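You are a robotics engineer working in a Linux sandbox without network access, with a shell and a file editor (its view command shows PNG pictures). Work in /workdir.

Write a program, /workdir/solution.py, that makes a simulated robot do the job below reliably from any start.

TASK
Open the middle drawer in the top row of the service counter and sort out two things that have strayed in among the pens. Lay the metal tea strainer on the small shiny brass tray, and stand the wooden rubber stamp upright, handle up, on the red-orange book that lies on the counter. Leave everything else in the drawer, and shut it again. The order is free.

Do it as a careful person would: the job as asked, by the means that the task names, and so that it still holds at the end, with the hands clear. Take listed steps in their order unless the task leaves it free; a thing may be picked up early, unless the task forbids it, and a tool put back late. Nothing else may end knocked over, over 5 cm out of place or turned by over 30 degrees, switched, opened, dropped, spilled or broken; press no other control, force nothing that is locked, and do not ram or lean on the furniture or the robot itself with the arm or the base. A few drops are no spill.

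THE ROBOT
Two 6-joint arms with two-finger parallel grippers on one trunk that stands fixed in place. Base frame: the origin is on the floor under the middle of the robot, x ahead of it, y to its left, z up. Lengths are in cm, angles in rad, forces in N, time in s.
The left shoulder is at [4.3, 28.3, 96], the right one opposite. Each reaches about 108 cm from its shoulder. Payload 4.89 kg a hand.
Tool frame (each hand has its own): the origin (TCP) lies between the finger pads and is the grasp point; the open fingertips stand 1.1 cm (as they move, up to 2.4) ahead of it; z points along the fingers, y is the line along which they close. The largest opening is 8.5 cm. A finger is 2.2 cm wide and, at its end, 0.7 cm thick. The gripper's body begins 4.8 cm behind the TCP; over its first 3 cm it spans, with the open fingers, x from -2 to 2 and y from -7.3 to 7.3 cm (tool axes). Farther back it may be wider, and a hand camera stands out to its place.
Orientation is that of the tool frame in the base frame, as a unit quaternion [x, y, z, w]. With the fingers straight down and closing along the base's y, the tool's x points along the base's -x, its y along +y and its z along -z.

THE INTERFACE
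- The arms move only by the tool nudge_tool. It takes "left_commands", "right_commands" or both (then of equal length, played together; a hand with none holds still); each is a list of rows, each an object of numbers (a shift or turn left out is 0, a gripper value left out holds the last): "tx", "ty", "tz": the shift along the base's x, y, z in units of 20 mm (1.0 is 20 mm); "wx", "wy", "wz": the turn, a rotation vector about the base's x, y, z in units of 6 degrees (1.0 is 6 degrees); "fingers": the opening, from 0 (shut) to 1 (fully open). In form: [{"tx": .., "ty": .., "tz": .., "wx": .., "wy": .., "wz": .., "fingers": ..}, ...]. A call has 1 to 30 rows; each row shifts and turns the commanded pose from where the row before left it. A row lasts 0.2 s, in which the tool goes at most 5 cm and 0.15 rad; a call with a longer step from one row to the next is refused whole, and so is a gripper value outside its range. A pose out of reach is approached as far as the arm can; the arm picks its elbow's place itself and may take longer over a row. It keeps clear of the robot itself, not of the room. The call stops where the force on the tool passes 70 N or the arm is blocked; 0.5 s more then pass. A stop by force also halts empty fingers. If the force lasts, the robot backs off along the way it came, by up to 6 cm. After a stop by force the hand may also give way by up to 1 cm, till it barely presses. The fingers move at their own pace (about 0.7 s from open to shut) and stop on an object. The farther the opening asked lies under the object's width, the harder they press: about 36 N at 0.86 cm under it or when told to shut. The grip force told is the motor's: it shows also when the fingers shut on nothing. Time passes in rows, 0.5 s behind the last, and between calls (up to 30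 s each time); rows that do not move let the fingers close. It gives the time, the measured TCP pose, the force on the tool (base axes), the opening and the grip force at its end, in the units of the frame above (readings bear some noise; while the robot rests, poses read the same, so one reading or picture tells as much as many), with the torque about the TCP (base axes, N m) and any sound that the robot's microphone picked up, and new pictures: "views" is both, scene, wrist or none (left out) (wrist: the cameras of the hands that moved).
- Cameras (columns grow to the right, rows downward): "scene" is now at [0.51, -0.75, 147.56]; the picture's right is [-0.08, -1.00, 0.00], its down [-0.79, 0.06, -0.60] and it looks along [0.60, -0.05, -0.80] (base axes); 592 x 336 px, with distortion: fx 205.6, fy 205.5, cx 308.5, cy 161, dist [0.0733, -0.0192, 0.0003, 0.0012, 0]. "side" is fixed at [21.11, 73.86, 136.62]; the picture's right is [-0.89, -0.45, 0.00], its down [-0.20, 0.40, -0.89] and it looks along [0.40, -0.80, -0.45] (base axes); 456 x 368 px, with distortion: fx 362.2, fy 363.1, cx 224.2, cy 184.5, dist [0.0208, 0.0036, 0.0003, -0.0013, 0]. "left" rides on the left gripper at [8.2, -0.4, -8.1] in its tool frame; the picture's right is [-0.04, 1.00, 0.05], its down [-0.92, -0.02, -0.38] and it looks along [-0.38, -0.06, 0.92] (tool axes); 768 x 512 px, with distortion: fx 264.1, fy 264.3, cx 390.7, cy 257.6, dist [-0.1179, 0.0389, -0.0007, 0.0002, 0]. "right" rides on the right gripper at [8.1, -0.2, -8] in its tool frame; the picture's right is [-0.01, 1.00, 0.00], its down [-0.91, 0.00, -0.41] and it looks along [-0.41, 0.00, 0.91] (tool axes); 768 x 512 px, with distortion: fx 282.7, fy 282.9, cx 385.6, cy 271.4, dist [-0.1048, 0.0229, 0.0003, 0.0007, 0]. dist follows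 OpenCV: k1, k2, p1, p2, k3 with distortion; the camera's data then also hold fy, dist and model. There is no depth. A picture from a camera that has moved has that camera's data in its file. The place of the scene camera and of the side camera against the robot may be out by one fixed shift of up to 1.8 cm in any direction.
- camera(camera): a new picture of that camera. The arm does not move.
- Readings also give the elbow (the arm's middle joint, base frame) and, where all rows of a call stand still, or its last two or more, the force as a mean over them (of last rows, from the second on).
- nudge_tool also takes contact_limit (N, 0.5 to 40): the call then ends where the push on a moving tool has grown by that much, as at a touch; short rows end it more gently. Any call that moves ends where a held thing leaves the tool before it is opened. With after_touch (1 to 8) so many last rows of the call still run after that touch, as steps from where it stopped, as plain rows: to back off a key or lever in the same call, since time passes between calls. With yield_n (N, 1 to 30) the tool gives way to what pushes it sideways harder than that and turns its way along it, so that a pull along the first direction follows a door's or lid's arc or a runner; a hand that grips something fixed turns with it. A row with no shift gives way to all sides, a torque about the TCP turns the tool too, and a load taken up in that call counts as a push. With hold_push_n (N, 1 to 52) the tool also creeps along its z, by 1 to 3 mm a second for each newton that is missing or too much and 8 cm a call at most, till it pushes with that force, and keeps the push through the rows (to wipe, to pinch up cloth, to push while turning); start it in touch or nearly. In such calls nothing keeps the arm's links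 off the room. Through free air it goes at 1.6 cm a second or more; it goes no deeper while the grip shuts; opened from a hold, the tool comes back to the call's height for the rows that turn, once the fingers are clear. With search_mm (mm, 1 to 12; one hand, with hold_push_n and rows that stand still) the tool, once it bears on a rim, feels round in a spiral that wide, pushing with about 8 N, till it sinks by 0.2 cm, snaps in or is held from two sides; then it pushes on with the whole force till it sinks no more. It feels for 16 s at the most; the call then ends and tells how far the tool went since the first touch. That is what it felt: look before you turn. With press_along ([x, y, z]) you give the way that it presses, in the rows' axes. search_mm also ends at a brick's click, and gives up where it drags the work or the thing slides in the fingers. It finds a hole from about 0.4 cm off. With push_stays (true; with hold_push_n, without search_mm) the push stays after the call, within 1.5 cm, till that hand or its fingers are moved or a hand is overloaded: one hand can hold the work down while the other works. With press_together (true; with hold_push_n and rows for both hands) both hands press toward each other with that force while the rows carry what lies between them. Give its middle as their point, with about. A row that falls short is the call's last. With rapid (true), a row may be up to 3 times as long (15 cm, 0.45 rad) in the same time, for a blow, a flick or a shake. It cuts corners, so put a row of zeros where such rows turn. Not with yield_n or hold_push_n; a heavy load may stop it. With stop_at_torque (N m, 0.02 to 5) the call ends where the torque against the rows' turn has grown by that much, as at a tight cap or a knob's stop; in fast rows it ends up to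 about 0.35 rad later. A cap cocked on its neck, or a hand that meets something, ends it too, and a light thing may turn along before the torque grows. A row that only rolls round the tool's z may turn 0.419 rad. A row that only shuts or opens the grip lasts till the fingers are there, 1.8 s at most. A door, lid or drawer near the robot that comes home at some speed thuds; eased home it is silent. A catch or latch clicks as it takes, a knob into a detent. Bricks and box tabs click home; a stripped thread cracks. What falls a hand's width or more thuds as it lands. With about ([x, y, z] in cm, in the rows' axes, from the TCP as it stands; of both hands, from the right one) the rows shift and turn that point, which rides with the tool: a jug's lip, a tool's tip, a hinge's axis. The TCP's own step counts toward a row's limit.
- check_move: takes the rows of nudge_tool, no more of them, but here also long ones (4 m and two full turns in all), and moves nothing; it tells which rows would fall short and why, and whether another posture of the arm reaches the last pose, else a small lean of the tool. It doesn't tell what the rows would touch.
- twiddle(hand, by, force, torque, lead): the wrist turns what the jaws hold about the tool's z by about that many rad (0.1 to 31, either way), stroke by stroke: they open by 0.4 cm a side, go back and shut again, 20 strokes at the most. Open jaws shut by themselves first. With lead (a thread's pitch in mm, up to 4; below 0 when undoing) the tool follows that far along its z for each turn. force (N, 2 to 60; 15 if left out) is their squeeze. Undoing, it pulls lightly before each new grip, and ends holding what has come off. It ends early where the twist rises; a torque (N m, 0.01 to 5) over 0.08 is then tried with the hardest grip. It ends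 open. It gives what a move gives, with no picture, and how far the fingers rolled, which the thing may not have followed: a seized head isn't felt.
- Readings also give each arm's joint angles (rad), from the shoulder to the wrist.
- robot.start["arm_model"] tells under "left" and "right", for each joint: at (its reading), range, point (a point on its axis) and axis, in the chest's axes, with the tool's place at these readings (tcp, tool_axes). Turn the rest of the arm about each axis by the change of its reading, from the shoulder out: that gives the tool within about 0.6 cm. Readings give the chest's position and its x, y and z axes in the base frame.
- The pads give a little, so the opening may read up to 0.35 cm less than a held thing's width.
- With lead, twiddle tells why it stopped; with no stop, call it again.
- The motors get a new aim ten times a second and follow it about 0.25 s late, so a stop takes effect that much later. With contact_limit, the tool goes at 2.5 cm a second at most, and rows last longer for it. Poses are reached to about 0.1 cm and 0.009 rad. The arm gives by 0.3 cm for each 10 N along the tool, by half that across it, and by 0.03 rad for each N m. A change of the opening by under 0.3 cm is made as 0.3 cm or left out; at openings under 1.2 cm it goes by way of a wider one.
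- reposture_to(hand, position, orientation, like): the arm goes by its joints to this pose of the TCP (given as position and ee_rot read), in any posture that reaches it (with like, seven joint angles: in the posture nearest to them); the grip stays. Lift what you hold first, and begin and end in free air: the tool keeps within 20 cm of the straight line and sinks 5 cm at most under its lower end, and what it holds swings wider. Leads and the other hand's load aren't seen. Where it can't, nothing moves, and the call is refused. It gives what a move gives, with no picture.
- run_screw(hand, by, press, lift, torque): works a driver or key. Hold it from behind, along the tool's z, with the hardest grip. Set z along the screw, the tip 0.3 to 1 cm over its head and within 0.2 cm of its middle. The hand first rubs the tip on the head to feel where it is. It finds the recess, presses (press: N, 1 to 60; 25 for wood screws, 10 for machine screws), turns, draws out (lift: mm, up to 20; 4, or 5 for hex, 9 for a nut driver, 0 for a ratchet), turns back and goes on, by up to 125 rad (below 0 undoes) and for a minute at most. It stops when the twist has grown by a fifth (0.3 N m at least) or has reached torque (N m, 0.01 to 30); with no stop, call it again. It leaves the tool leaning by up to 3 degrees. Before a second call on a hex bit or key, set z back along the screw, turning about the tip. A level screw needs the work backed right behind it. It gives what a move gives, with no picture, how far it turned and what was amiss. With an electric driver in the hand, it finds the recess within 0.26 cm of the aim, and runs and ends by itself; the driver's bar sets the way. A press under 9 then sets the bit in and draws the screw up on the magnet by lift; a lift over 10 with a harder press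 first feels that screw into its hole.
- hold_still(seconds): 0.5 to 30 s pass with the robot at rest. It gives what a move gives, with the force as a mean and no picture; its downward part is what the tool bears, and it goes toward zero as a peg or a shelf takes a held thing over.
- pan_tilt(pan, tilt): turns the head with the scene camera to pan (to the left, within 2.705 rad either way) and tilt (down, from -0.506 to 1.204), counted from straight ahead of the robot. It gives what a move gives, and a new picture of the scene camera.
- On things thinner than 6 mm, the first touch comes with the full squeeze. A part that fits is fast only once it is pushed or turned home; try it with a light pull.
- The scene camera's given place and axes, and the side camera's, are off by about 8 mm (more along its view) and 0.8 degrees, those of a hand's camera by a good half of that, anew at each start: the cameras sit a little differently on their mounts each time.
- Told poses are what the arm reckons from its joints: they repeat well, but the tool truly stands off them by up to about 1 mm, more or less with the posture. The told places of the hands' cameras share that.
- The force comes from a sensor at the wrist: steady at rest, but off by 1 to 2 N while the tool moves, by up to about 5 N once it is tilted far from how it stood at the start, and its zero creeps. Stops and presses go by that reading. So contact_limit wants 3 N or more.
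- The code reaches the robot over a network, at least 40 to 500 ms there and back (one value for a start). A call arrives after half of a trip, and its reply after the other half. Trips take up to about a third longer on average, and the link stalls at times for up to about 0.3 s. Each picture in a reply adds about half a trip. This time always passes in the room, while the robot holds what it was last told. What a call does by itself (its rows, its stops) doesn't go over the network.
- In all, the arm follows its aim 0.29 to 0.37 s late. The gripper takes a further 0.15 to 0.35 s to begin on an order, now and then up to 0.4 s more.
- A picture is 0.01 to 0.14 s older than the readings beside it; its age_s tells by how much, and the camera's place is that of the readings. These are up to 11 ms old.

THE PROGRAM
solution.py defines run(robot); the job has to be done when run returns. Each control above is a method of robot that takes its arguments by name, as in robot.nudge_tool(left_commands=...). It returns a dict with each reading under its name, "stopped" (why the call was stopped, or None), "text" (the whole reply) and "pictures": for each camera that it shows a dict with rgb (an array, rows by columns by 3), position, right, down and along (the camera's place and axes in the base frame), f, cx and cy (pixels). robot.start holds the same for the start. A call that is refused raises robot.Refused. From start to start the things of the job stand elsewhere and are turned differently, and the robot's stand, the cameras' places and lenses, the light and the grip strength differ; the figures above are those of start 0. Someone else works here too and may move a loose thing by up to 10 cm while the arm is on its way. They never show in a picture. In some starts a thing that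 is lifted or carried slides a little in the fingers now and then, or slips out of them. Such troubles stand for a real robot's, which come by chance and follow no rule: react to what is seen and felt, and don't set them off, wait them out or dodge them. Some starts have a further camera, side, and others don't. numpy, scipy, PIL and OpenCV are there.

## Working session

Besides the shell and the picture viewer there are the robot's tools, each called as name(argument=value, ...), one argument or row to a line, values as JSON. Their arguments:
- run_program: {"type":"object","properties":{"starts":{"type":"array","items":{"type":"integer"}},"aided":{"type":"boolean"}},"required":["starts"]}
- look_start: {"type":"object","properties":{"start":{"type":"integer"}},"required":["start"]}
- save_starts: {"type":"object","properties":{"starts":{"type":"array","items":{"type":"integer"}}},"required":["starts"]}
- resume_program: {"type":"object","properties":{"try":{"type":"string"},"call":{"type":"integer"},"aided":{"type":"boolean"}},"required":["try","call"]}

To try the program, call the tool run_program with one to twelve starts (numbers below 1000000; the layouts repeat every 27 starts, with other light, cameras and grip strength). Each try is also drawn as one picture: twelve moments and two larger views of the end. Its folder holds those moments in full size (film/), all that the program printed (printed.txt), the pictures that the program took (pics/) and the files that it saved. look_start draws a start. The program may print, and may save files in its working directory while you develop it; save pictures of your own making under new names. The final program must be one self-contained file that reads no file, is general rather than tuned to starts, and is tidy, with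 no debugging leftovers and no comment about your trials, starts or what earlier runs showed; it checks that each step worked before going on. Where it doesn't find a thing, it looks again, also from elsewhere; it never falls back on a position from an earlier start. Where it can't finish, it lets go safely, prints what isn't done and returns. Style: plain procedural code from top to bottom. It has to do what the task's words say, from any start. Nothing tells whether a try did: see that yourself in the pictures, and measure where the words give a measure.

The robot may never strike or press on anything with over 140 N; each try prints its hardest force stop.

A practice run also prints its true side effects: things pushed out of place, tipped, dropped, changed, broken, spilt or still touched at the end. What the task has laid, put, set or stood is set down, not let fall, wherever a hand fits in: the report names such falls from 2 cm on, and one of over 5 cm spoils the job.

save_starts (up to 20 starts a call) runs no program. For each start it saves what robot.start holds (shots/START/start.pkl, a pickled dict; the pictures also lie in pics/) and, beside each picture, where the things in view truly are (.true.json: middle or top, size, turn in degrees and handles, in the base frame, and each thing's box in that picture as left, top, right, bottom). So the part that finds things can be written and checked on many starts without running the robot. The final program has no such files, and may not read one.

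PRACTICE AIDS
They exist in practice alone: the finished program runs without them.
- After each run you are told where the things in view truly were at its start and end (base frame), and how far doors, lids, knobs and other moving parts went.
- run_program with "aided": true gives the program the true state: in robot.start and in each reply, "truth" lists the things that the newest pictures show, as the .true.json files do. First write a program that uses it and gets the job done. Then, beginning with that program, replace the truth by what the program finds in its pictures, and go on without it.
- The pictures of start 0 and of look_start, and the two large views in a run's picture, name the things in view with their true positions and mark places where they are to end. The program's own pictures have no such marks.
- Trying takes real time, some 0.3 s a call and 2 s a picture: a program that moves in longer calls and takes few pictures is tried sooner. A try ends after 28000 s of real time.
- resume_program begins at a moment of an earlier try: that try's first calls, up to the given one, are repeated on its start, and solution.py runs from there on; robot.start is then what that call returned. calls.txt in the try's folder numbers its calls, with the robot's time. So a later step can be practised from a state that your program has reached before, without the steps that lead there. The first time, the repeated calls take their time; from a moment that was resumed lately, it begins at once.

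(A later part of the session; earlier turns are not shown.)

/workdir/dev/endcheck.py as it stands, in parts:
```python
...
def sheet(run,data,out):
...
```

run_program(
  starts=[2712,2713,2714,2715,2716,2717,2718,2719,2720,2721,2722,2723],
)

```text
start 2712: the program ran to its end; ended at 313 s after 188 calls; force stops 0; side effects: none; picture: runs/022_start2712/film.png
truly, at the start (base frame, cm): middle top drawer middle [85.3, 4.1, 61.3], slid to 0.0 (shut 0.0, open 40.0); book middle [90.0, 23.8, 85.3], turned -70.0 degrees; brass tray top [80.3, -16.2, 84.6], turned -172.0 degrees; brass tray middle [80.3, -16.2, 84.9], turned -172.0 degrees; cover of slow sundays middle [90.0, 23.6, 86.6], turned to -0.0 degrees (shut 0.0, open 178.0)
truly, at the end (base frame, cm): middle top drawer middle [85.3, 4.1, 61.3], slid to -0.0 (shut 0.0, open 40.0); rubber stamp middle [90.1, 23.9, 90.7], turned 95.0 degrees; book middle [90.0, 23.8, 85.3], turned -51.0 degrees; tea strainer middle [80.2, -16.1, 87.0], turned -172.0 degrees; brass tray top [80.3, -16.2, 84.6], turned -172.0 degrees
truly, parts that move: middle top drawer slides from 0 (shut) to 400 (open) mm: 0 at the start, 0 to 392.7 on the way, -0 at the end; cover of slow sundays turns from 0 (shut) to 178 (open) degrees: -0 at the start, -0 to -0 on the way, -0 at the end; middle second drawer slides from 0 (shut) to 400 (open) mm: 0 at the start, 0 to 0 on the way, 0 at the end; towel warmer door turns from 0 (shut) to 110 (open) degrees: 0 at the start, 0 to 0 on the way, 0 at the end; towel warmer switch turns from 0 (shut) to 44 (open) degrees: 0 at the start, 0 to 0 on the way, 0 at the end; ink pad lid turns from 0 (shut) to 120 (open) degrees: -0 at the start, -0 to -0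 on the way, -0 at the end; right top drawer slides from 0 (shut) to 400 (open) mm: 0 at the start, 0 to 0 on the way, 0 at the end; left top drawer slides from 0 (shut) to 400 (open) mm: 0 at the start, 0 to 0 on the way, 0 at the end
All done.

start 2713: the program ran to its end; ended at 333 s after 185 calls; force stops 0; side effects: none; picture: runs/022_start2713/film.png
truly, at the start (base frame, cm): middle top drawer middle [83.8, 2.2, 62.6], slid to 0.0 (shut 0.0, open 40.0); book middle [87.9, 23.1, 86.6], turned -88.0 degrees; brass tray top [76.9, -22.7, 85.8], turned -25.0 degrees; brass tray middle [76.9, -22.7, 86.1], turned -25.0 degrees; cover of slow sundays middle [87.9, 22.9, 87.9], turned to -0.0 degrees (shut 0.0, open 178.0)
truly, at the end (base frame, cm): middle top drawer middle [83.8, 2.2, 62.6], slid to 0.0 (shut 0.0, open 40.0); rubber stamp middle [87.9, 23.1, 91.9], turned -179.0 degrees; book middle [87.9, 23.1, 86.6], turned -85.0 degrees; tea strainer middle [78.5, -23.4, 88.5], turned 155.0 degrees; brass tray top [76.9, -22.7, 85.8], turned -25.0 degrees
truly, parts that move: middle top drawer slides from 0 (shut) to 400 (open) mm: 0 at the start, 0 to 393.8 on the way, 0 at the end; cover of slow sundays turns from 0 (shut) to 178 (open) degrees: -0 at the start, -0 to -0 on the way, -0 at the end; towel warmer door turns from 0 (shut) to 110 (open) degrees: 0 at the start, 0 to 0 on the way, 0 at the end; middle second drawer slides from 0 (shut) to 400 (open) mm: 0 at the start, 0 to 0 on the way, 0 at the end; right top drawer slides from 0 (shut) to 400 (open) mm: 0 at the start, 0 to 0 on the way, 0 at the end; towel warmer switch turns from 0 (shut) to 44 (open) degrees: 0 at the start, 0 to 0 on the way,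 0 at the end
All done.

start 2714: the program ran to its end; ended at 290 s after 180 calls; force stops 0; side effects: none; picture: runs/022_start2714/film.png
truly, at the start (base frame, cm): middle top drawer middle [78.7, 9.0, 61.3], slid to 7.73 (shut 0.0, open 40.0); rubber stamp middle [83.4, 16.7, 61.5], turned -140.0 degrees; book middle [93.4, 27.7, 85.4], turned -78.0 degrees; tea strainer middle [85.2, -1.2, 60.0], turned -177.0 degrees; brass tray top [80.3, -8.6, 84.6], turned 6.0 degrees; brass tray middle [80.3, -8.6, 84.9], turned 6.0 degrees
truly, at the end (base frame, cm): middle top drawer middle [86.4, 9.7, 61.3], slid to 0.02 (shut 0.0, open 40.0); rubber stamp middle [93.5, 27.7, 90.7], turned -124.0 degrees; book middle [93.4, 27.7, 85.4], turned -76.0 degrees; tea strainer middle [81.3, -8.5, 87.0], turned -174.0 degrees; brass tray top [80.3, -8.6, 84.6], turned 6.0 degrees
truly, parts that move: middle top drawer slides from 0 (shut) to 400 (open) mm: 77.3 at the start, 0.2 to 392.2 on the way, 0.2 at the end; cover of slow sundays turns from 0 (shut) to 178 (open) degrees: -0 at the start, -0 to -0 on the way, -0 at the end; middle second drawer slides from 0 (shut) to 400 (open) mm: 0 at the start, 0 to 0 on the way, 0 at the end; towel warmer door turns from 0 (shut) to 110 (open) degrees: 0 at the start, 0 to 0 on the way, 0 at the end; lamp button slides from 0 (shut) to 2 (open) mm: -0 at the start, -0 to -0 on the way, -0 at the end; towel warmer switch turns from 0 (shut) to 44 (open) degrees: 0 at the start, 0 to 0 on the way, 0 at the end; ink pad lid turns from 0 (shut) to 120 (open) degrees: -0 at the start, -0 to -0 on the way, -0 at the end; right top drawer slides from 0 (shut) to 400 (open) mm: 0 at the start, 0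 to 0 on the way, 0 at the end
All done.

start 2715: the program ran to its end; ended at 265 s after 180 calls; force stops 0; side effects: none; picture: runs/022_start2715/film.png
truly, at the start (base frame, cm): middle top drawer middle [86.9, -15.1, 61.2], slid to 0.0 (shut 0.0, open 40.0); book middle [98.2, 0.3, 85.2], turned -86.0 degrees; brass tray top [80.0, -32.2, 84.4], turned -31.0 degrees; brass tray middle [80.0, -32.2, 84.7], turned -31.0 degrees
truly, at the end (base frame, cm): middle top drawer middle [86.9, -15.1, 61.2], slid to 0.0 (shut 0.0, open 40.0); rubber stamp middle [98.5, 0.1, 90.5], turned 78.0 degrees; book middle [98.2, 0.3, 85.2], turned -71.0 degrees; tea strainer middle [79.6, -31.8, 86.8], turned -32.0 degrees; brass tray top [80.0, -32.2, 84.4], turned -31.0 degrees
truly, parts that move: middle top drawer slides from 0 (shut) to 400 (open) mm: 0 at the start, 0 to 394.9 on the way, 0 at the end; cover of slow sundays turns from 0 (shut) to 178 (open) degrees: -0 at the start, -0 to -0 on the way, -0 at the end; middle second drawer slides from 0 (shut) to 400 (open) mm: 0 at the start, 0 to 0 on the way, 0 at the end; towel warmer door turns from 0 (shut) to 110 (open) degrees: 0 at the start, 0 to 0 on the way, 0 at the end; towel warmer switch turns from 0 (shut) to 44 (open) degrees: 0 at the start, 0 to 0 on the way, 0 at the end; ink pad lid turns from 0 (shut) to 120 (open) degrees: -0 at the start, -0 to -0 on the way, -0 at the end; right top drawer slides from 0 (shut) to 400 (open) mm: 0 at the start, 0 to 0 on the way, 0 at the end; left top drawer slides from 0 (shut) to 400 (open) mm: 0 at the start, 0 to 0 on the way, 0 at the end
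All done.

start 2716: the program ran to its end; ended at 347 s after 232 calls; force stops 0; side effects: none; picture: runs/022_start2716/film.png
truly, at the start (base frame, cm): middle top drawer middle [82.2, 1.6, 61.9], slid to 0.0 (shut 0.0, open 40.0); book middle [87.7, 20.5, 85.9], turned -99.0 degrees; brass tray top [90.6, -3.2, 85.2], turned -48.0 degrees; cover of slow sundays middle [87.7, 20.3, 87.2], turned to -0.0 degrees (shut 0.0, open 178.0)
truly, at the end (base frame, cm): middle top drawer middle [82.2, 1.6, 61.9], slid to 0.0 (shut 0.0, open 40.0); rubber stamp middle [87.8, 20.8, 91.3], turned -40.0 degrees; book middle [87.7, 20.5, 85.9], turned 58.0 degrees; tea strainer middle [90.5, -2.9, 87.5], turned 132.0 degrees; brass tray top [90.6, -3.2, 85.2], turned -48.0 degrees
truly, parts that move: middle top drawer slides from 0 (shut) to 400 (open) mm: 0 at the start, 0 to 390.9 on the way, 0 at the end; cover of slow sundays turns from 0 (shut) to 178 (open) degrees: -0 at the start, -0 to -0 on the way, -0 at the end; towel warmer switch turns from 0 (shut) to 44 (open) degrees: 0 at the start, 0 to 0 on the way, 0 at the end; middle second drawer slides from 0 (shut) to 400 (open) mm: 0 at the start, 0 to 0 on the way, 0 at the end; right top drawer slides from 0 (shut) to 400 (open) mm: 61.3 at the start, 61.3 to 61.3 on the way, 61.3 at the end; towel warmer door turns from 0 (shut) to 110 (open) degrees: 0 at the start, 0 to 0 on the way, 0 at the end; lamp button slides from 0 (shut) to 2 (open) mm: -0 at the start, -0 to -0 on the way, -0 at the end; ink pad lid turns from 0 (shut) to 120 (open) degrees: -0 at the start, -0 to -0 on the way, -0 at the end
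All done.

start 2717: the program ran to its end; ended at 344 s after 186 calls; force stops 0; side effects: none; picture: runs/022_start2717/film.png
truly, at the start (base frame, cm): middle top drawer middle [87.6, -4.2, 61.3], slid to 0.0 (shut 0.0, open 40.0); book middle [93.9, 14.7, 85.3], turned -91.0 degrees; brass tray top [82.9, -15.9, 84.6], turned -49.0 degrees; cover of slow sundays middle [93.9, 14.6, 86.6], turned to -0.0 degrees (shut 0.0, open 178.0)
truly, at the end (base frame, cm): middle top drawer middle [87.6, -4.2, 61.3], slid to 0.0 (shut 0.0, open 40.0); rubber stamp middle [94.1, 14.8, 90.7], turned -3.0 degrees; book middle [93.9, 14.7, 85.3], turned -73.0 degrees; tea strainer middle [83.3, -15.8, 86.9], turned -46.0 degrees; brass tray top [82.9, -15.9, 84.6], turned -49.0 degrees
truly, parts that move: middle top drawer slides from 0 (shut) to 400 (open) mm: 0 at the start, 0 to 392.5 on the way, 0 at the end; cover of slow sundays turns from 0 (shut) to 178 (open) degrees: -0 at the start, -0 to -0 on the way, -0 at the end; lamp button slides from 0 (shut) to 2 (open) mm: -0 at the start, -0 to -0 on the way, -0 at the end; middle second drawer slides from 0 (shut) to 400 (open) mm: 0 at the start, 0 to 0 on the way, 0 at the end; towel warmer door turns from 0 (shut) to 110 (open) degrees: 0 at the start, 0 to 0 on the way, 0 at the end; towel warmer switch turns from 0 (shut) to 44 (open) degrees: 0 at the start, 0 to 0 on the way, 0 at the end; ink pad lid turns from 0 (shut) to 120 (open) degrees: -0 at the start, -0 to -0 on the way, -0 at the end; right top drawer slides from 0 (shut) to 400 (open) mm: 0 at the start, 0 to 0 on the way, 0 at the end
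All done.

start 2718: the program ran to its end; ended at 296 s after 179 calls; force stops 0; side effects: none; picture: runs/022_start2718/film.png
truly, at the start (base frame, cm): middle top drawer middle [85.9, 8.2, 62.3], slid to 0.0 (shut 0.0, open 40.0); book middle [91.1, 27.6, 86.3], turned -68.0 degrees; brass tray top [93.9, -1.7, 85.6], turned 161.0 degrees; brass tray middle [93.9, -1.7, 85.9], turned 161.0 degrees
truly, at the end (base frame, cm): middle top drawer middle [85.8, 8.2, 62.3], slid to 0.02 (shut 0.0, open 40.0); rubber stamp middle [91.1, 27.8, 91.7], turned -146.0 degrees; book middle [91.1, 27.6, 86.3], turned -45.0 degrees; tea strainer middle [93.8, -1.6, 88.0], turned 161.0 degrees; brass tray top [93.9, -1.7, 85.6], turned 161.0 degrees
truly, parts that move: middle top drawer slides from 0 (shut) to 400 (open) mm: 0 at the start, 0 to 393 on the way, 0.2 at the end; cover of slow sundays turns from 0 (shut) to 178 (open) degrees: -0 at the start, -0 to -0 on the way, -0 at the end; middle second drawer slides from 0 (shut) to 400 (open) mm: 0 at the start, 0 to 0 on the way, 0 at the end; towel warmer door turns from 0 (shut) to 110 (open) degrees: 0 at the start, 0 to 0 on the way, 0 at the end; towel warmer switch turns from 0 (shut) to 44 (open) degrees: 0 at the start, 0 to 0 on the way, 0 at the end; lamp button slides from 0 (shut) to 2 (open) mm: -0 at the start, -0 to -0 on the way, -0 at the end; ink pad lid turns from 0 (shut) to 120 (open) degrees: -0 at the start, -0 to -0 on the way, -0 at the end; left top drawer slides from 0 (shut) to 400 (open) mm: 0 at the start, 0 to 0 on the way, 0 at the end
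All done.

start 2719: the program ran to its end; ended at 341 s after 189 calls; force stops 0; side effects: none; picture: runs/022_start2719/film.png
truly, at the start (base frame, cm): middle top drawer middle [74.0, -10.3, 62.2], slid to 4.67 (shut 0.0, open 40.0); rubber stamp middle [64.2, -13.0, 62.3], turned 37.0 degrees; book middle [89.8, 9.7, 86.2], turned -100.0 degrees; tea strainer middle [79.9, -23.0, 60.8], turned 59.0 degrees; brass tray top [78.9, -44.5, 85.4], turned 105.0 degrees; brass tray middle [78.9, -44.5, 85.7], turned 105.0 degrees
truly, at the end (base frame, cm): middle top drawer middle [78.7, -10.8, 62.2], slid to 0.0 (shut 0.0, open 40.0); rubber stamp middle [90.0, 9.6, 91.5], turned 139.0 degrees; book middle [89.8, 9.7, 86.2], turned -88.0 degrees; tea strainer middle [79.1, -44.7, 87.8], turned 106.0 degrees; brass tray top [78.9, -44.5, 85.4], turned 105.0 degrees
truly, parts that move: middle top drawer slides from 0 (shut) to 400 (open) mm: 46.7 at the start, -0 to 393.1 on the way, 0 at the end; cover of slow sundays turns from 0 (shut) to 178 (open) degrees: -0 at the start, -0 to -0 on the way, -0 at the end; middle second drawer slides from 0 (shut) to 400 (open) mm: 0 at the start, 0 to 0 on the way, 0 at the end; towel warmer door turns from 0 (shut) to 110 (open) degrees: 0 at the start, 0 to 0 on the way, 0 at the end; towel warmer switch turns from 0 (shut) to 44 (open) degrees: 0 at the start, 0 to 0 on the way, 0 at the end; ink pad lid turns from 0 (shut) to 120 (open) degrees: -0 at the start, -0 to -0 on the way, -0 at the end; right top drawer slides from 0 (shut) to 400 (open) mm: 60.3 at the start, 60.3 to 60.3 on the way, 60.3 at the end; left top drawer slides from 0 (shut) to 400 (open) mm: 0 at the start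, 0 to 0 on the way, 0 at the end
All done.

start 2720: the program ran to its end; ended at 311 s after 186 calls; force stops 0; side effects: none; picture: runs/022_start2720/film.png
truly, at the start (base frame, cm): middle top drawer middle [88.2, -6.8, 61.8], slid to 0.0 (shut 0.0, open 40.0); book middle [95.7, 11.2, 85.8], turned -71.0 degrees; brass tray top [86.2, -29.5, 85.0], turned 19.0 degrees; brass tray middle [86.2, -29.5, 85.3], turned 19.0 degrees
truly, at the end (base frame, cm): middle top drawer middle [88.2, -6.8, 61.8], slid to 0.0 (shut 0.0, open 40.0); rubber stamp middle [95.8, 11.2, 91.1], turned -20.0 degrees; book middle [95.7, 11.2, 85.8], turned -63.0 degrees; tea strainer middle [86.2, -29.4, 87.4], turned 23.0 degrees; brass tray top [86.2, -29.5, 85.0], turned 19.0 degrees
truly, parts that move: middle top drawer slides from 0 (shut) to 400 (open) mm: 0 at the start, 0 to 393.2 on the way, 0 at the end; cover of slow sundays turns from 0 (shut) to 178 (open) degrees: -0 at the start, -0 to -0 on the way, -0 at the end; lamp button slides from 0 (shut) to 2 (open) mm: -0 at the start, -0 to -0 on the way, -0 at the end; middle second drawer slides from 0 (shut) to 400 (open) mm: 0 at the start, 0 to 0 on the way, 0 at the end; towel warmer door turns from 0 (shut) to 110 (open) degrees: 0 at the start, 0 to 0 on the way, 0 at the end; towel warmer switch turns from 0 (shut) to 44 (open) degrees: 0 at the start, 0 to 0 on the way, 0 at the end; right top drawer slides from 0 (shut) to 400 (open) mm: 0 at the start, 0 to 0 on the way, 0 at the end
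All done.

start 2721: the program ran to its end; ended at 309 s after 188 calls; force stops 0; side effects: none; picture: runs/022_start2721/film.png
truly, at the start (base frame, cm): middle top drawer middle [80.6, 6.6, 62.6], slid to 2.87 (shut 0.0, open 40.0); book middle [91.1, 29.2, 86.6], turned -75.0 degrees; brass tray top [94.2, -2.4, 85.9], turned -43.0 degrees; cover of slow sundays middle [91.1, 29.0, 87.9], turned to -0.0 degrees (shut 0.0, open 178.0); cap middle [66.3, 40.0, 66.6], turned -85.0 degrees
truly, at the end (base frame, cm): middle top drawer middle [83.4, 6.9, 62.6], slid to 0.0 (shut 0.0, open 40.0); rubber stamp middle [91.3, 29.0, 92.0], turned 74.0 degrees; book middle [91.1, 29.2, 86.6], turned -67.0 degrees; tea strainer middle [94.2, -2.3, 88.2], turned 137.0 degrees; brass tray top [94.2, -2.4, 85.9], turned -43.0 degrees
truly, parts that move: middle top drawer slides from 0 (shut) to 400 (open) mm: 28.7 at the start, -0 to 394.5 on the way, 0 at the end; cover of slow sundays turns from 0 (shut) to 178 (open) degrees: -0 at the start, -0 to -0 on the way, -0 at the end; towel warmer door turns from 0 (shut) to 110 (open) degrees: 0 at the start, 0 to 0 on the way, 0 at the end; middle second drawer slides from 0 (shut) to 400 (open) mm: 0 at the start, 0 to 0 on the way, 0 at the end; left top drawer slides from 0 (shut) to 400 (open) mm: 51.3 at the start, 51.3 to 51.3 on the way, 51.3 at the end; lamp button slides from 0 (shut) to 2 (open) mm: -0 at the start, -0 to -0 on the way, -0 at the end; ink pad lid turns from 0 (shut) to 120 (open) degrees: -0 at the start, -0 to -0 on the way, -0 at the end; towel warmer switch turns from 0 (shut) to 44 (open) degrees: 0 at the start, 0 to 0 on the way, 0 at the end
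All done.

start 2722: the program ran to its end; ended at 321 s after 183 calls; force stops 0; side effects: none; picture: runs/022_start2722/film.png
truly, at the start (base frame, cm): middle top drawer middle [84.6, -5.9, 63.0], slid to 4.14 (shut 0.0, open 40.0); book middle [97.0, 11.0, 87.0], turned -93.0 degrees; tea strainer middle [90.8, -19.4, 61.6], turned -150.0 degrees; brass tray top [87.5, -37.6, 86.2], turned 117.0 degrees
truly, at the end (base frame, cm): middle top drawer middle [88.8, -5.8, 63.0], slid to 0.0 (shut 0.0, open 40.0); rubber stamp middle [96.9, 10.8, 92.3], turned -162.0 degrees; book middle [97.0, 11.0, 87.0], turned -94.0 degrees; tea strainer middle [87.5, -37.6, 88.6], turned 117.0 degrees; brass tray top [87.6, -37.6, 86.2], turned 117.0 degrees
truly, parts that move: middle top drawer slides from 0 (shut) to 400 (open) mm: 41.4 at the start, -0 to 391.7 on the way, 0 at the end; cover of slow sundays turns from 0 (shut) to 178 (open) degrees: -0 at the start, -0 to -0 on the way, -0 at the end; middle second drawer slides from 0 (shut) to 400 (open) mm: 48.7 at the start, 48.7 to 48.7 on the way, 48.7 at the end; towel warmer door turns from 0 (shut) to 110 (open) degrees: 0 at the start, 0 to 0 on the way, 0 at the end; towel warmer switch turns from 0 (shut) to 44 (open) degrees: 0 at the start, 0 to 0 on the way, 0 at the end; right top drawer slides from 0 (shut) to 400 (open) mm: 0 at the start, 0 to 0 on the way, 0 at the end
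All done.

start 2723: the program ran to its end; ended at 284 s after 185 calls; force stops 0; side effects: none; picture: runs/022_start2723/film.png
truly, at the start (base frame, cm): middle top drawer middle [83.3, 2.5, 62.6], slid to 0.0 (shut 0.0, open 40.0); book middle [91.8, 22.0, 86.7], turned -84.0 degrees; brass tray top [73.7, -9.8, 85.9], turned 160.0 degrees; brass tray middle [73.7, -9.8, 86.2], turned 160.0 degrees
truly, at the end (base frame, cm): middle top drawer middle [83.3, 2.5, 62.6], slid to 0.0 (shut 0.0, open 40.0); rubber stamp middle [92.1, 21.8, 92.0], turned -144.0 degrees; book middle [91.8, 22.0, 86.7], turned -71.0 degrees; tea strainer middle [73.6, -9.5, 88.3], turned 164.0 degrees; brass tray top [73.7, -9.8, 85.9], turned 160.0 degrees
truly, parts that move: middle top drawer slides from 0 (shut) to 400 (open) mm: 0 at the start, 0 to 393.9 on the way, 0 at the end; cover of slow sundays turns from 0 (shut) to 178 (open) degrees: -0 at the start, -0 to -0 on the way, -0 at the end; towel warmer door turns from 0 (shut) to 110 (open) degrees: 0 at the start, 0 to 0 on the way, 0 at the end; middle second drawer slides from 0 (shut) to 400 (open) mm: 0 at the start, 0 to 0 on the way, 0 at the end; towel warmer switch turns from 0 (shut) to 44 (open) degrees: 0 at the start, 0 to 0 on the way, 0 at the end; left top drawer slides from 0 (shut) to 400 (open) mm: 0 at the start, 0 to 0 on the way, 0 at the end
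All done.
```

```bash
cd /workdir && cat dev/endcheck.py | head -40; for d in runs/022_*; do echo "== $d"; cat $d/printed.txt | head -10; done; ls runs/022_start2716
```

```text
import sys,glob,json,cv2,numpy as np
def proj(j,p):
    R=np.array([j['right'],j['down'],j['along']]); q=R@(np.array(p)-j['position'])
    if q[2]<5: return None
    K=np.array([[j.get('f',j.get('fx')),0,j['cx']],[0,j.get('fy',j.get('f')),j['cy']],[0,0,1]])
    return cv2.projectPoints(q[None],np.zeros(3),np.zeros(3),K,np.array(j['dist'],float))[0].ravel(),q,K[0,0]
def crop(f,p,r,size=150):
    j=json.load(open(f[:-4]+'.json')); at,q,ff=proj(j,p); h=r*ff/q[2]
    im=cv2.imread(f); s=size/(2*h)
    return cv2.warpAffine(im,np.array([[s,0,size/2-s*at[0]],[0,s,size/2-s*at[1]]]),(size,size),flags=cv2.INTER_CUBIC)
def top(f,p,r,size=150):
    j=json.load(open(f[:-4]+'.json')); g=np.linspace(r,-r,size); P=np.stack(np.meshgrid(g,g,[0],indexing='ij'),-1).reshape(-1,3)+p
    R=np.array([j['right'],j['down'],j['along']]); K=np.array([[j.get('f',j.get('fx')),0,j['cx']],[0,j.get('fy',j.get('f')),j['cy']],[0,0,1]])
    at=cv2.projectPoints((P-j['position'])@R.T,np.zeros(3),np.zeros(3),K,np.array(j['dist'],float))[0].reshape(size,size,2).astype(np.float32)
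    return cv2.remap(cv2.imread(f),at,None,cv2.INTER_CUBIC)
def views(d,p,far):
    out=[]
    for f in sorted(glob.glob(d+'/pics/*_left.png')+glob.glob(d+'/pics/*_right.png')):
        r=proj(json.load(open(f[:-4]+'.json')),p)
        if r is not None and abs(r[1][0]/r[1][2])<0.9 and -0.7<r[1][1]/r[1][2]<0.2 and np.linalg.norm(r[1])<far: out.append(f)
    return out
def sheet(run,data,out):
    tiles=[]
    for s,(b,t) in data.items():
        d='runs/%s_start%d'%(run,s); b=np.array(b)+[0,0,1.2]; t=np.array(t)
        row=np.hstack([top(views(d,b,100)[0],b,15),top(views(d,b,60)[-1],b,15),crop(views(d,b,60)[-1],b+[0,0,3],7),crop(views(d,t,50)[-1],t+[0,0,1],13)])
        cv2.putText(row,str(s),(2,14),0,0.5,(255,255,255),1); tiles.append(row)
    while len(tiles)%2: tiles.append(0*tiles[0])
    cv2.imwrite(out,np.vstack([np.hstack(tiles[i:i+2]) for i in range(0,len(tiles),2)]))
== runs/022_start2712
All done.
== runs/022_start2713
All done.
== runs/022_start2714
All done.
== runs/022_start2715
All done.
== runs/022_start2716
All done.
== runs/022_start2717
All done.
== runs/022_start2718
All done.
== runs/022_start2719
All done.
== runs/022_start2720
All done.
== runs/022_start2721
All done.
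== runs/022_start2722
All done.
== runs/022_start2723
All done.
calls.txt
film
film.png
pics
printed.txt
solution.py
```

View /workdir/runs/022_start2716/film.png

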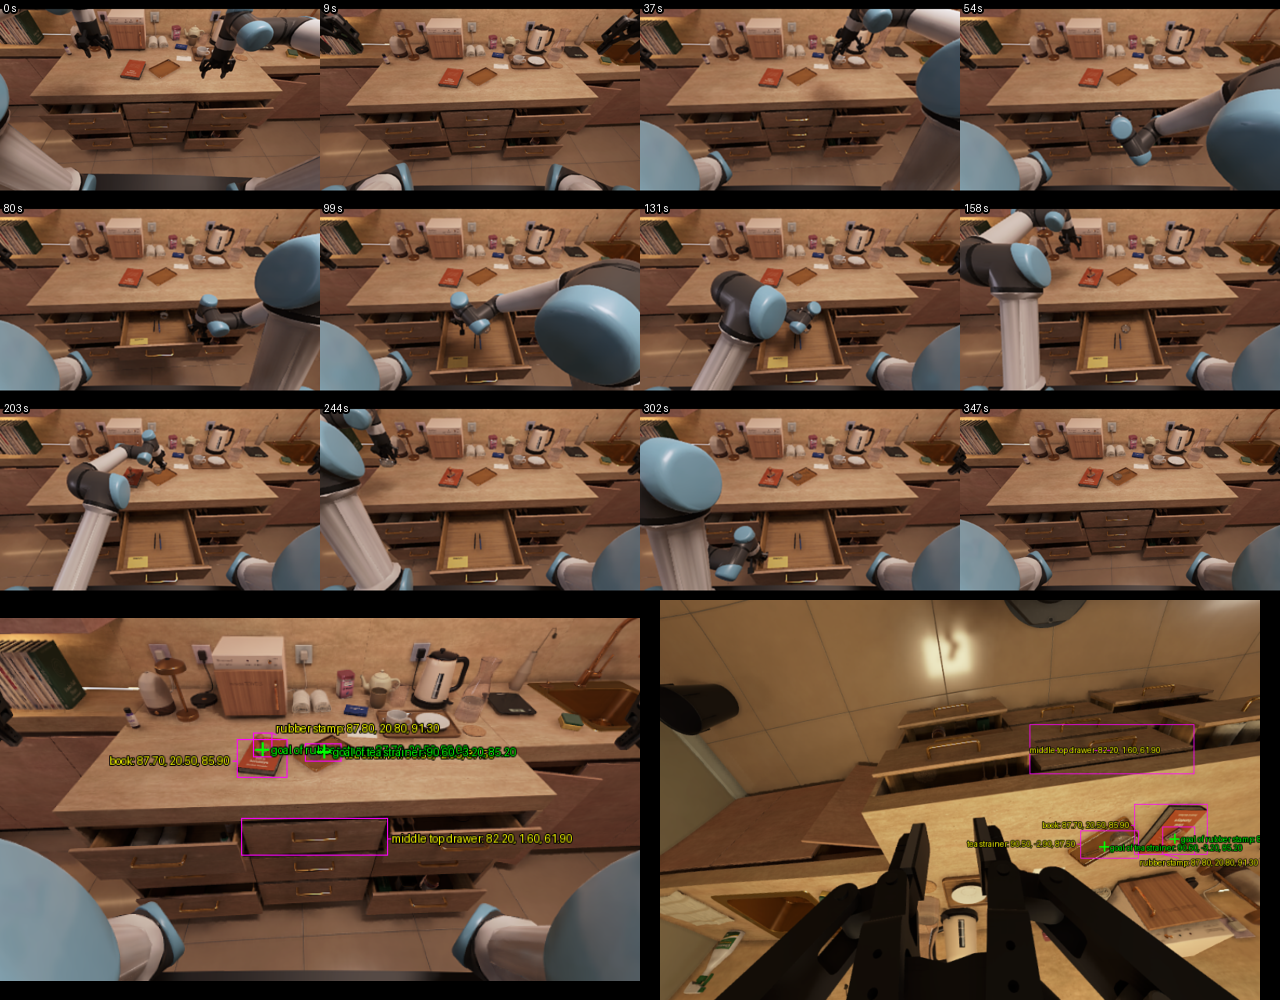

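View /workdir/runs/022_start2713/film.png

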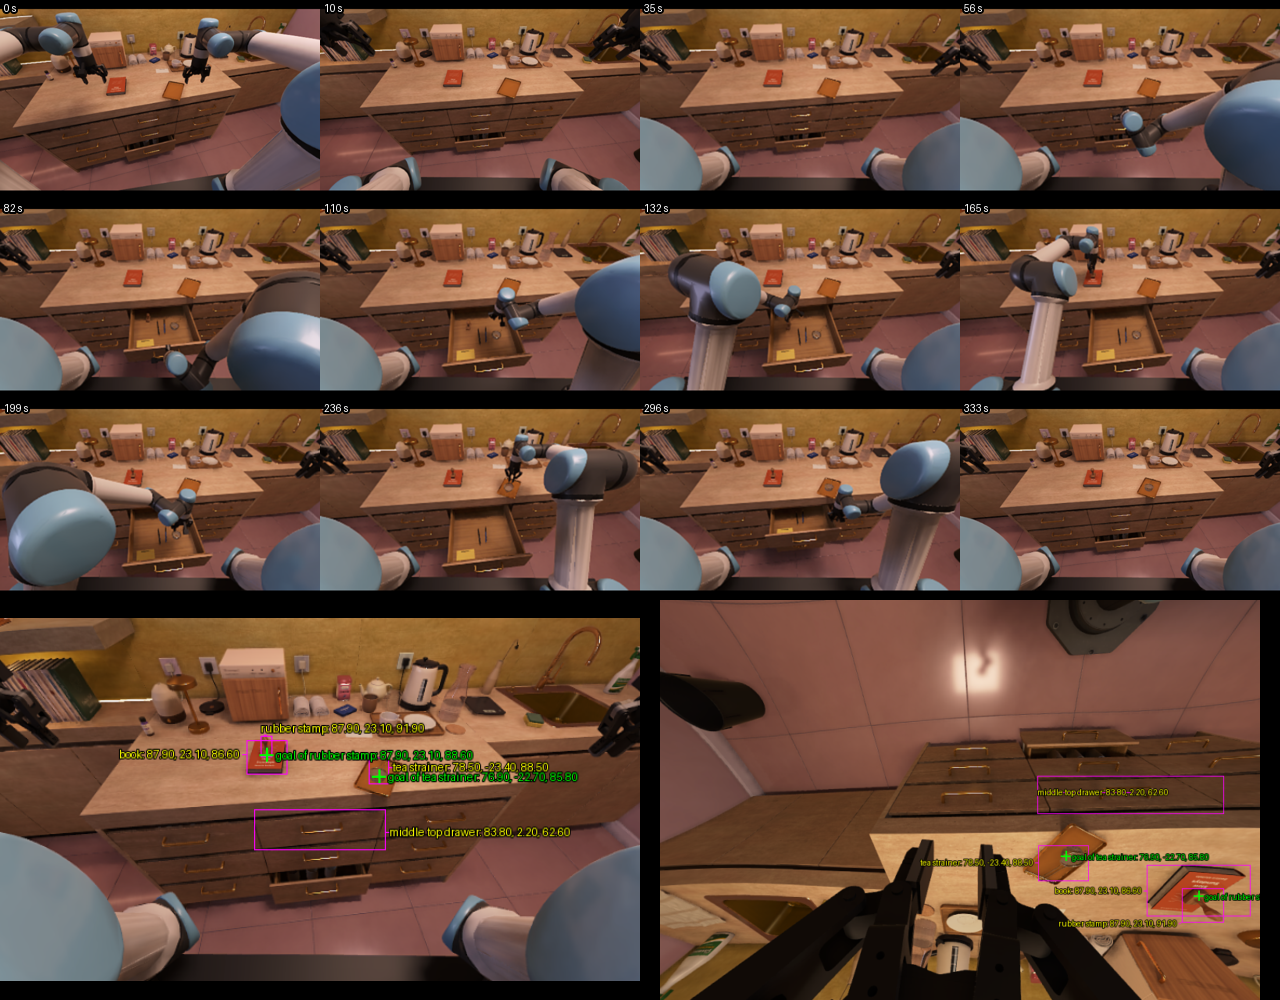

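```bash
cd /workdir && cat dev/allpics.py; sed -n 120,200p runs/022_start2716/calls.txt | cut -c1-150; python3 dev/allpics.py dev/m0.png 022_start2716:115:215
python3 - <<'E'
import sys; sys.path.insert(0,'dev')
import endcheck
D={2712:([90.0,23.8,85.3],[80.3,-16.2,84.6]),2713:([87.9,23.1,86.6],[76.9,-22.7,85.8]),2714:([93.4,27.7,85.4],[80.3,-8.6,84.6]),2715:([98.2,0.3,85.2],[80.0,-32.2,84.4]),2716:([87.7,20.5,85.9],[90.6,-3.2,85.2]),2717:([93.9,14.7,85.3],[82.9,-15.9,84.6]),2718:([91.1,27.6,86.3],[93.9,-1.7,85.6]),2719:([89.8,9.7,86.2],[78.9,-44.5,85.4]),2720:([95.7,11.2,85.8],[86.2,-29.5,85.0]),2721:([91.1,29.2,86.6],[94.2,-2.4,85.9]),2722:([97.0,11.0,87.0],[87.5,-37.6,86.2]),2723:([91.8,22.0,86.7],[73.7,-9.8,85.9])}
endcheck.sheet('022',D,'dev/end22.png')
E
```

```text
import cv2,glob,numpy as np,os,sys
t=[]
for spec in sys.argv[2:]:
    d,a,b=spec.split(':')
    for f in sorted(glob.glob('runs/%s/pics/*_left.png'%d)+glob.glob('runs/%s/pics/*_right.png'%d)):
        if int(a)<=int(os.path.basename(f)[:3])<=int(b):
            im=cv2.resize(cv2.imread(f),(198,132),interpolation=cv2.INTER_AREA); cv2.putText(im,d[9:]+' '+os.path.basename(f)[:5],(2,12),0,0.45,(255,255,255),1); t.append(im)
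while len(t)%8: t.append(0*t[0])
cv2.imwrite(sys.argv[1],np.vstack([np.hstack(t[i:i+8]) for i in range(0,len(t),8)]))
120 181.9 s camera
121 185.1 s nudge_tool
122 185.2 s camera
123 187.9 s nudge_tool
124 189.9 s nudge_tool
125 192.4 s nudge_tool
126 192.7 s check_move
127 194.7 s nudge_tool
128 198.5 s nudge_tool
129 203.1 s nudge_tool
130 203.2 s camera
131 203.5 s check_move
132 205.5 s nudge_tool
133 205.6 s camera
134 205.9 s check_move
135 208.9 s nudge_tool
136 209.0 s camera
137 209.3 s check_move
138 211.3 s nudge_tool
139 211.4 s camera
140 211.7 s check_move
141 215.8 s nudge_tool
142 215.9 s camera
143 216.2 s check_move
144 218.2 s nudge_tool
145 218.3 s camera
146 218.6 s check_move
147 223.0 s nudge_tool
148 223.1 s camera
149 223.4 s check_move
150 225.4 s nudge_tool
151 225.5 s camera
152 225.8 s check_move
153 229.8 s nudge_tool
154 229.8 s camera
155 230.2 s check_move
156 232.1 s nudge_tool
157 232.2 s camera
158 232.5 s check_move
159 234.1 s nudge_tool
160 234.2 s camera
161 234.5 s check_move
162 236.6 s nudge_tool
163 236.7 s camera
164 237.1 s check_move
165 243.5 s nudge_tool
166 243.6 s camera
167 243.9 s check_move
168 245.9 s nudge_tool
169 246.0 s camera
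170 246.3 s check_move
171 250.3 s nudge_tool
172 250.4 s camera
173 250.7 s check_move
174 252.7 s nudge_tool
175 252.7 s camera
176 253.4 s check_move
177 257.0 s nudge_tool
178 259.6 s nudge_tool
179 262.6 s nudge_tool
180 263.9 s hold_still
181 265.9 s nudge_tool
182 268.5 s nudge_tool
183 268.6 s check_move
184 271.3 s nudge_tool
185 271.4 s camera
186 271.6 s check_move
187 273.4 s nudge_tool
188 273.5 s camera
189 273.8 s check_move
190 275.9 s nudge_tool
191 276.0 s camera
192 276.3 s check_move
193 278.0 s nudge_tool
194 278.1 s camera
195 280.7 s check_move
196 284.1 s nudge_tool
197 284.2 s camera
198 284.4 s check_move
199 286.2 s nudge_tool
200 286.3 s camera
```

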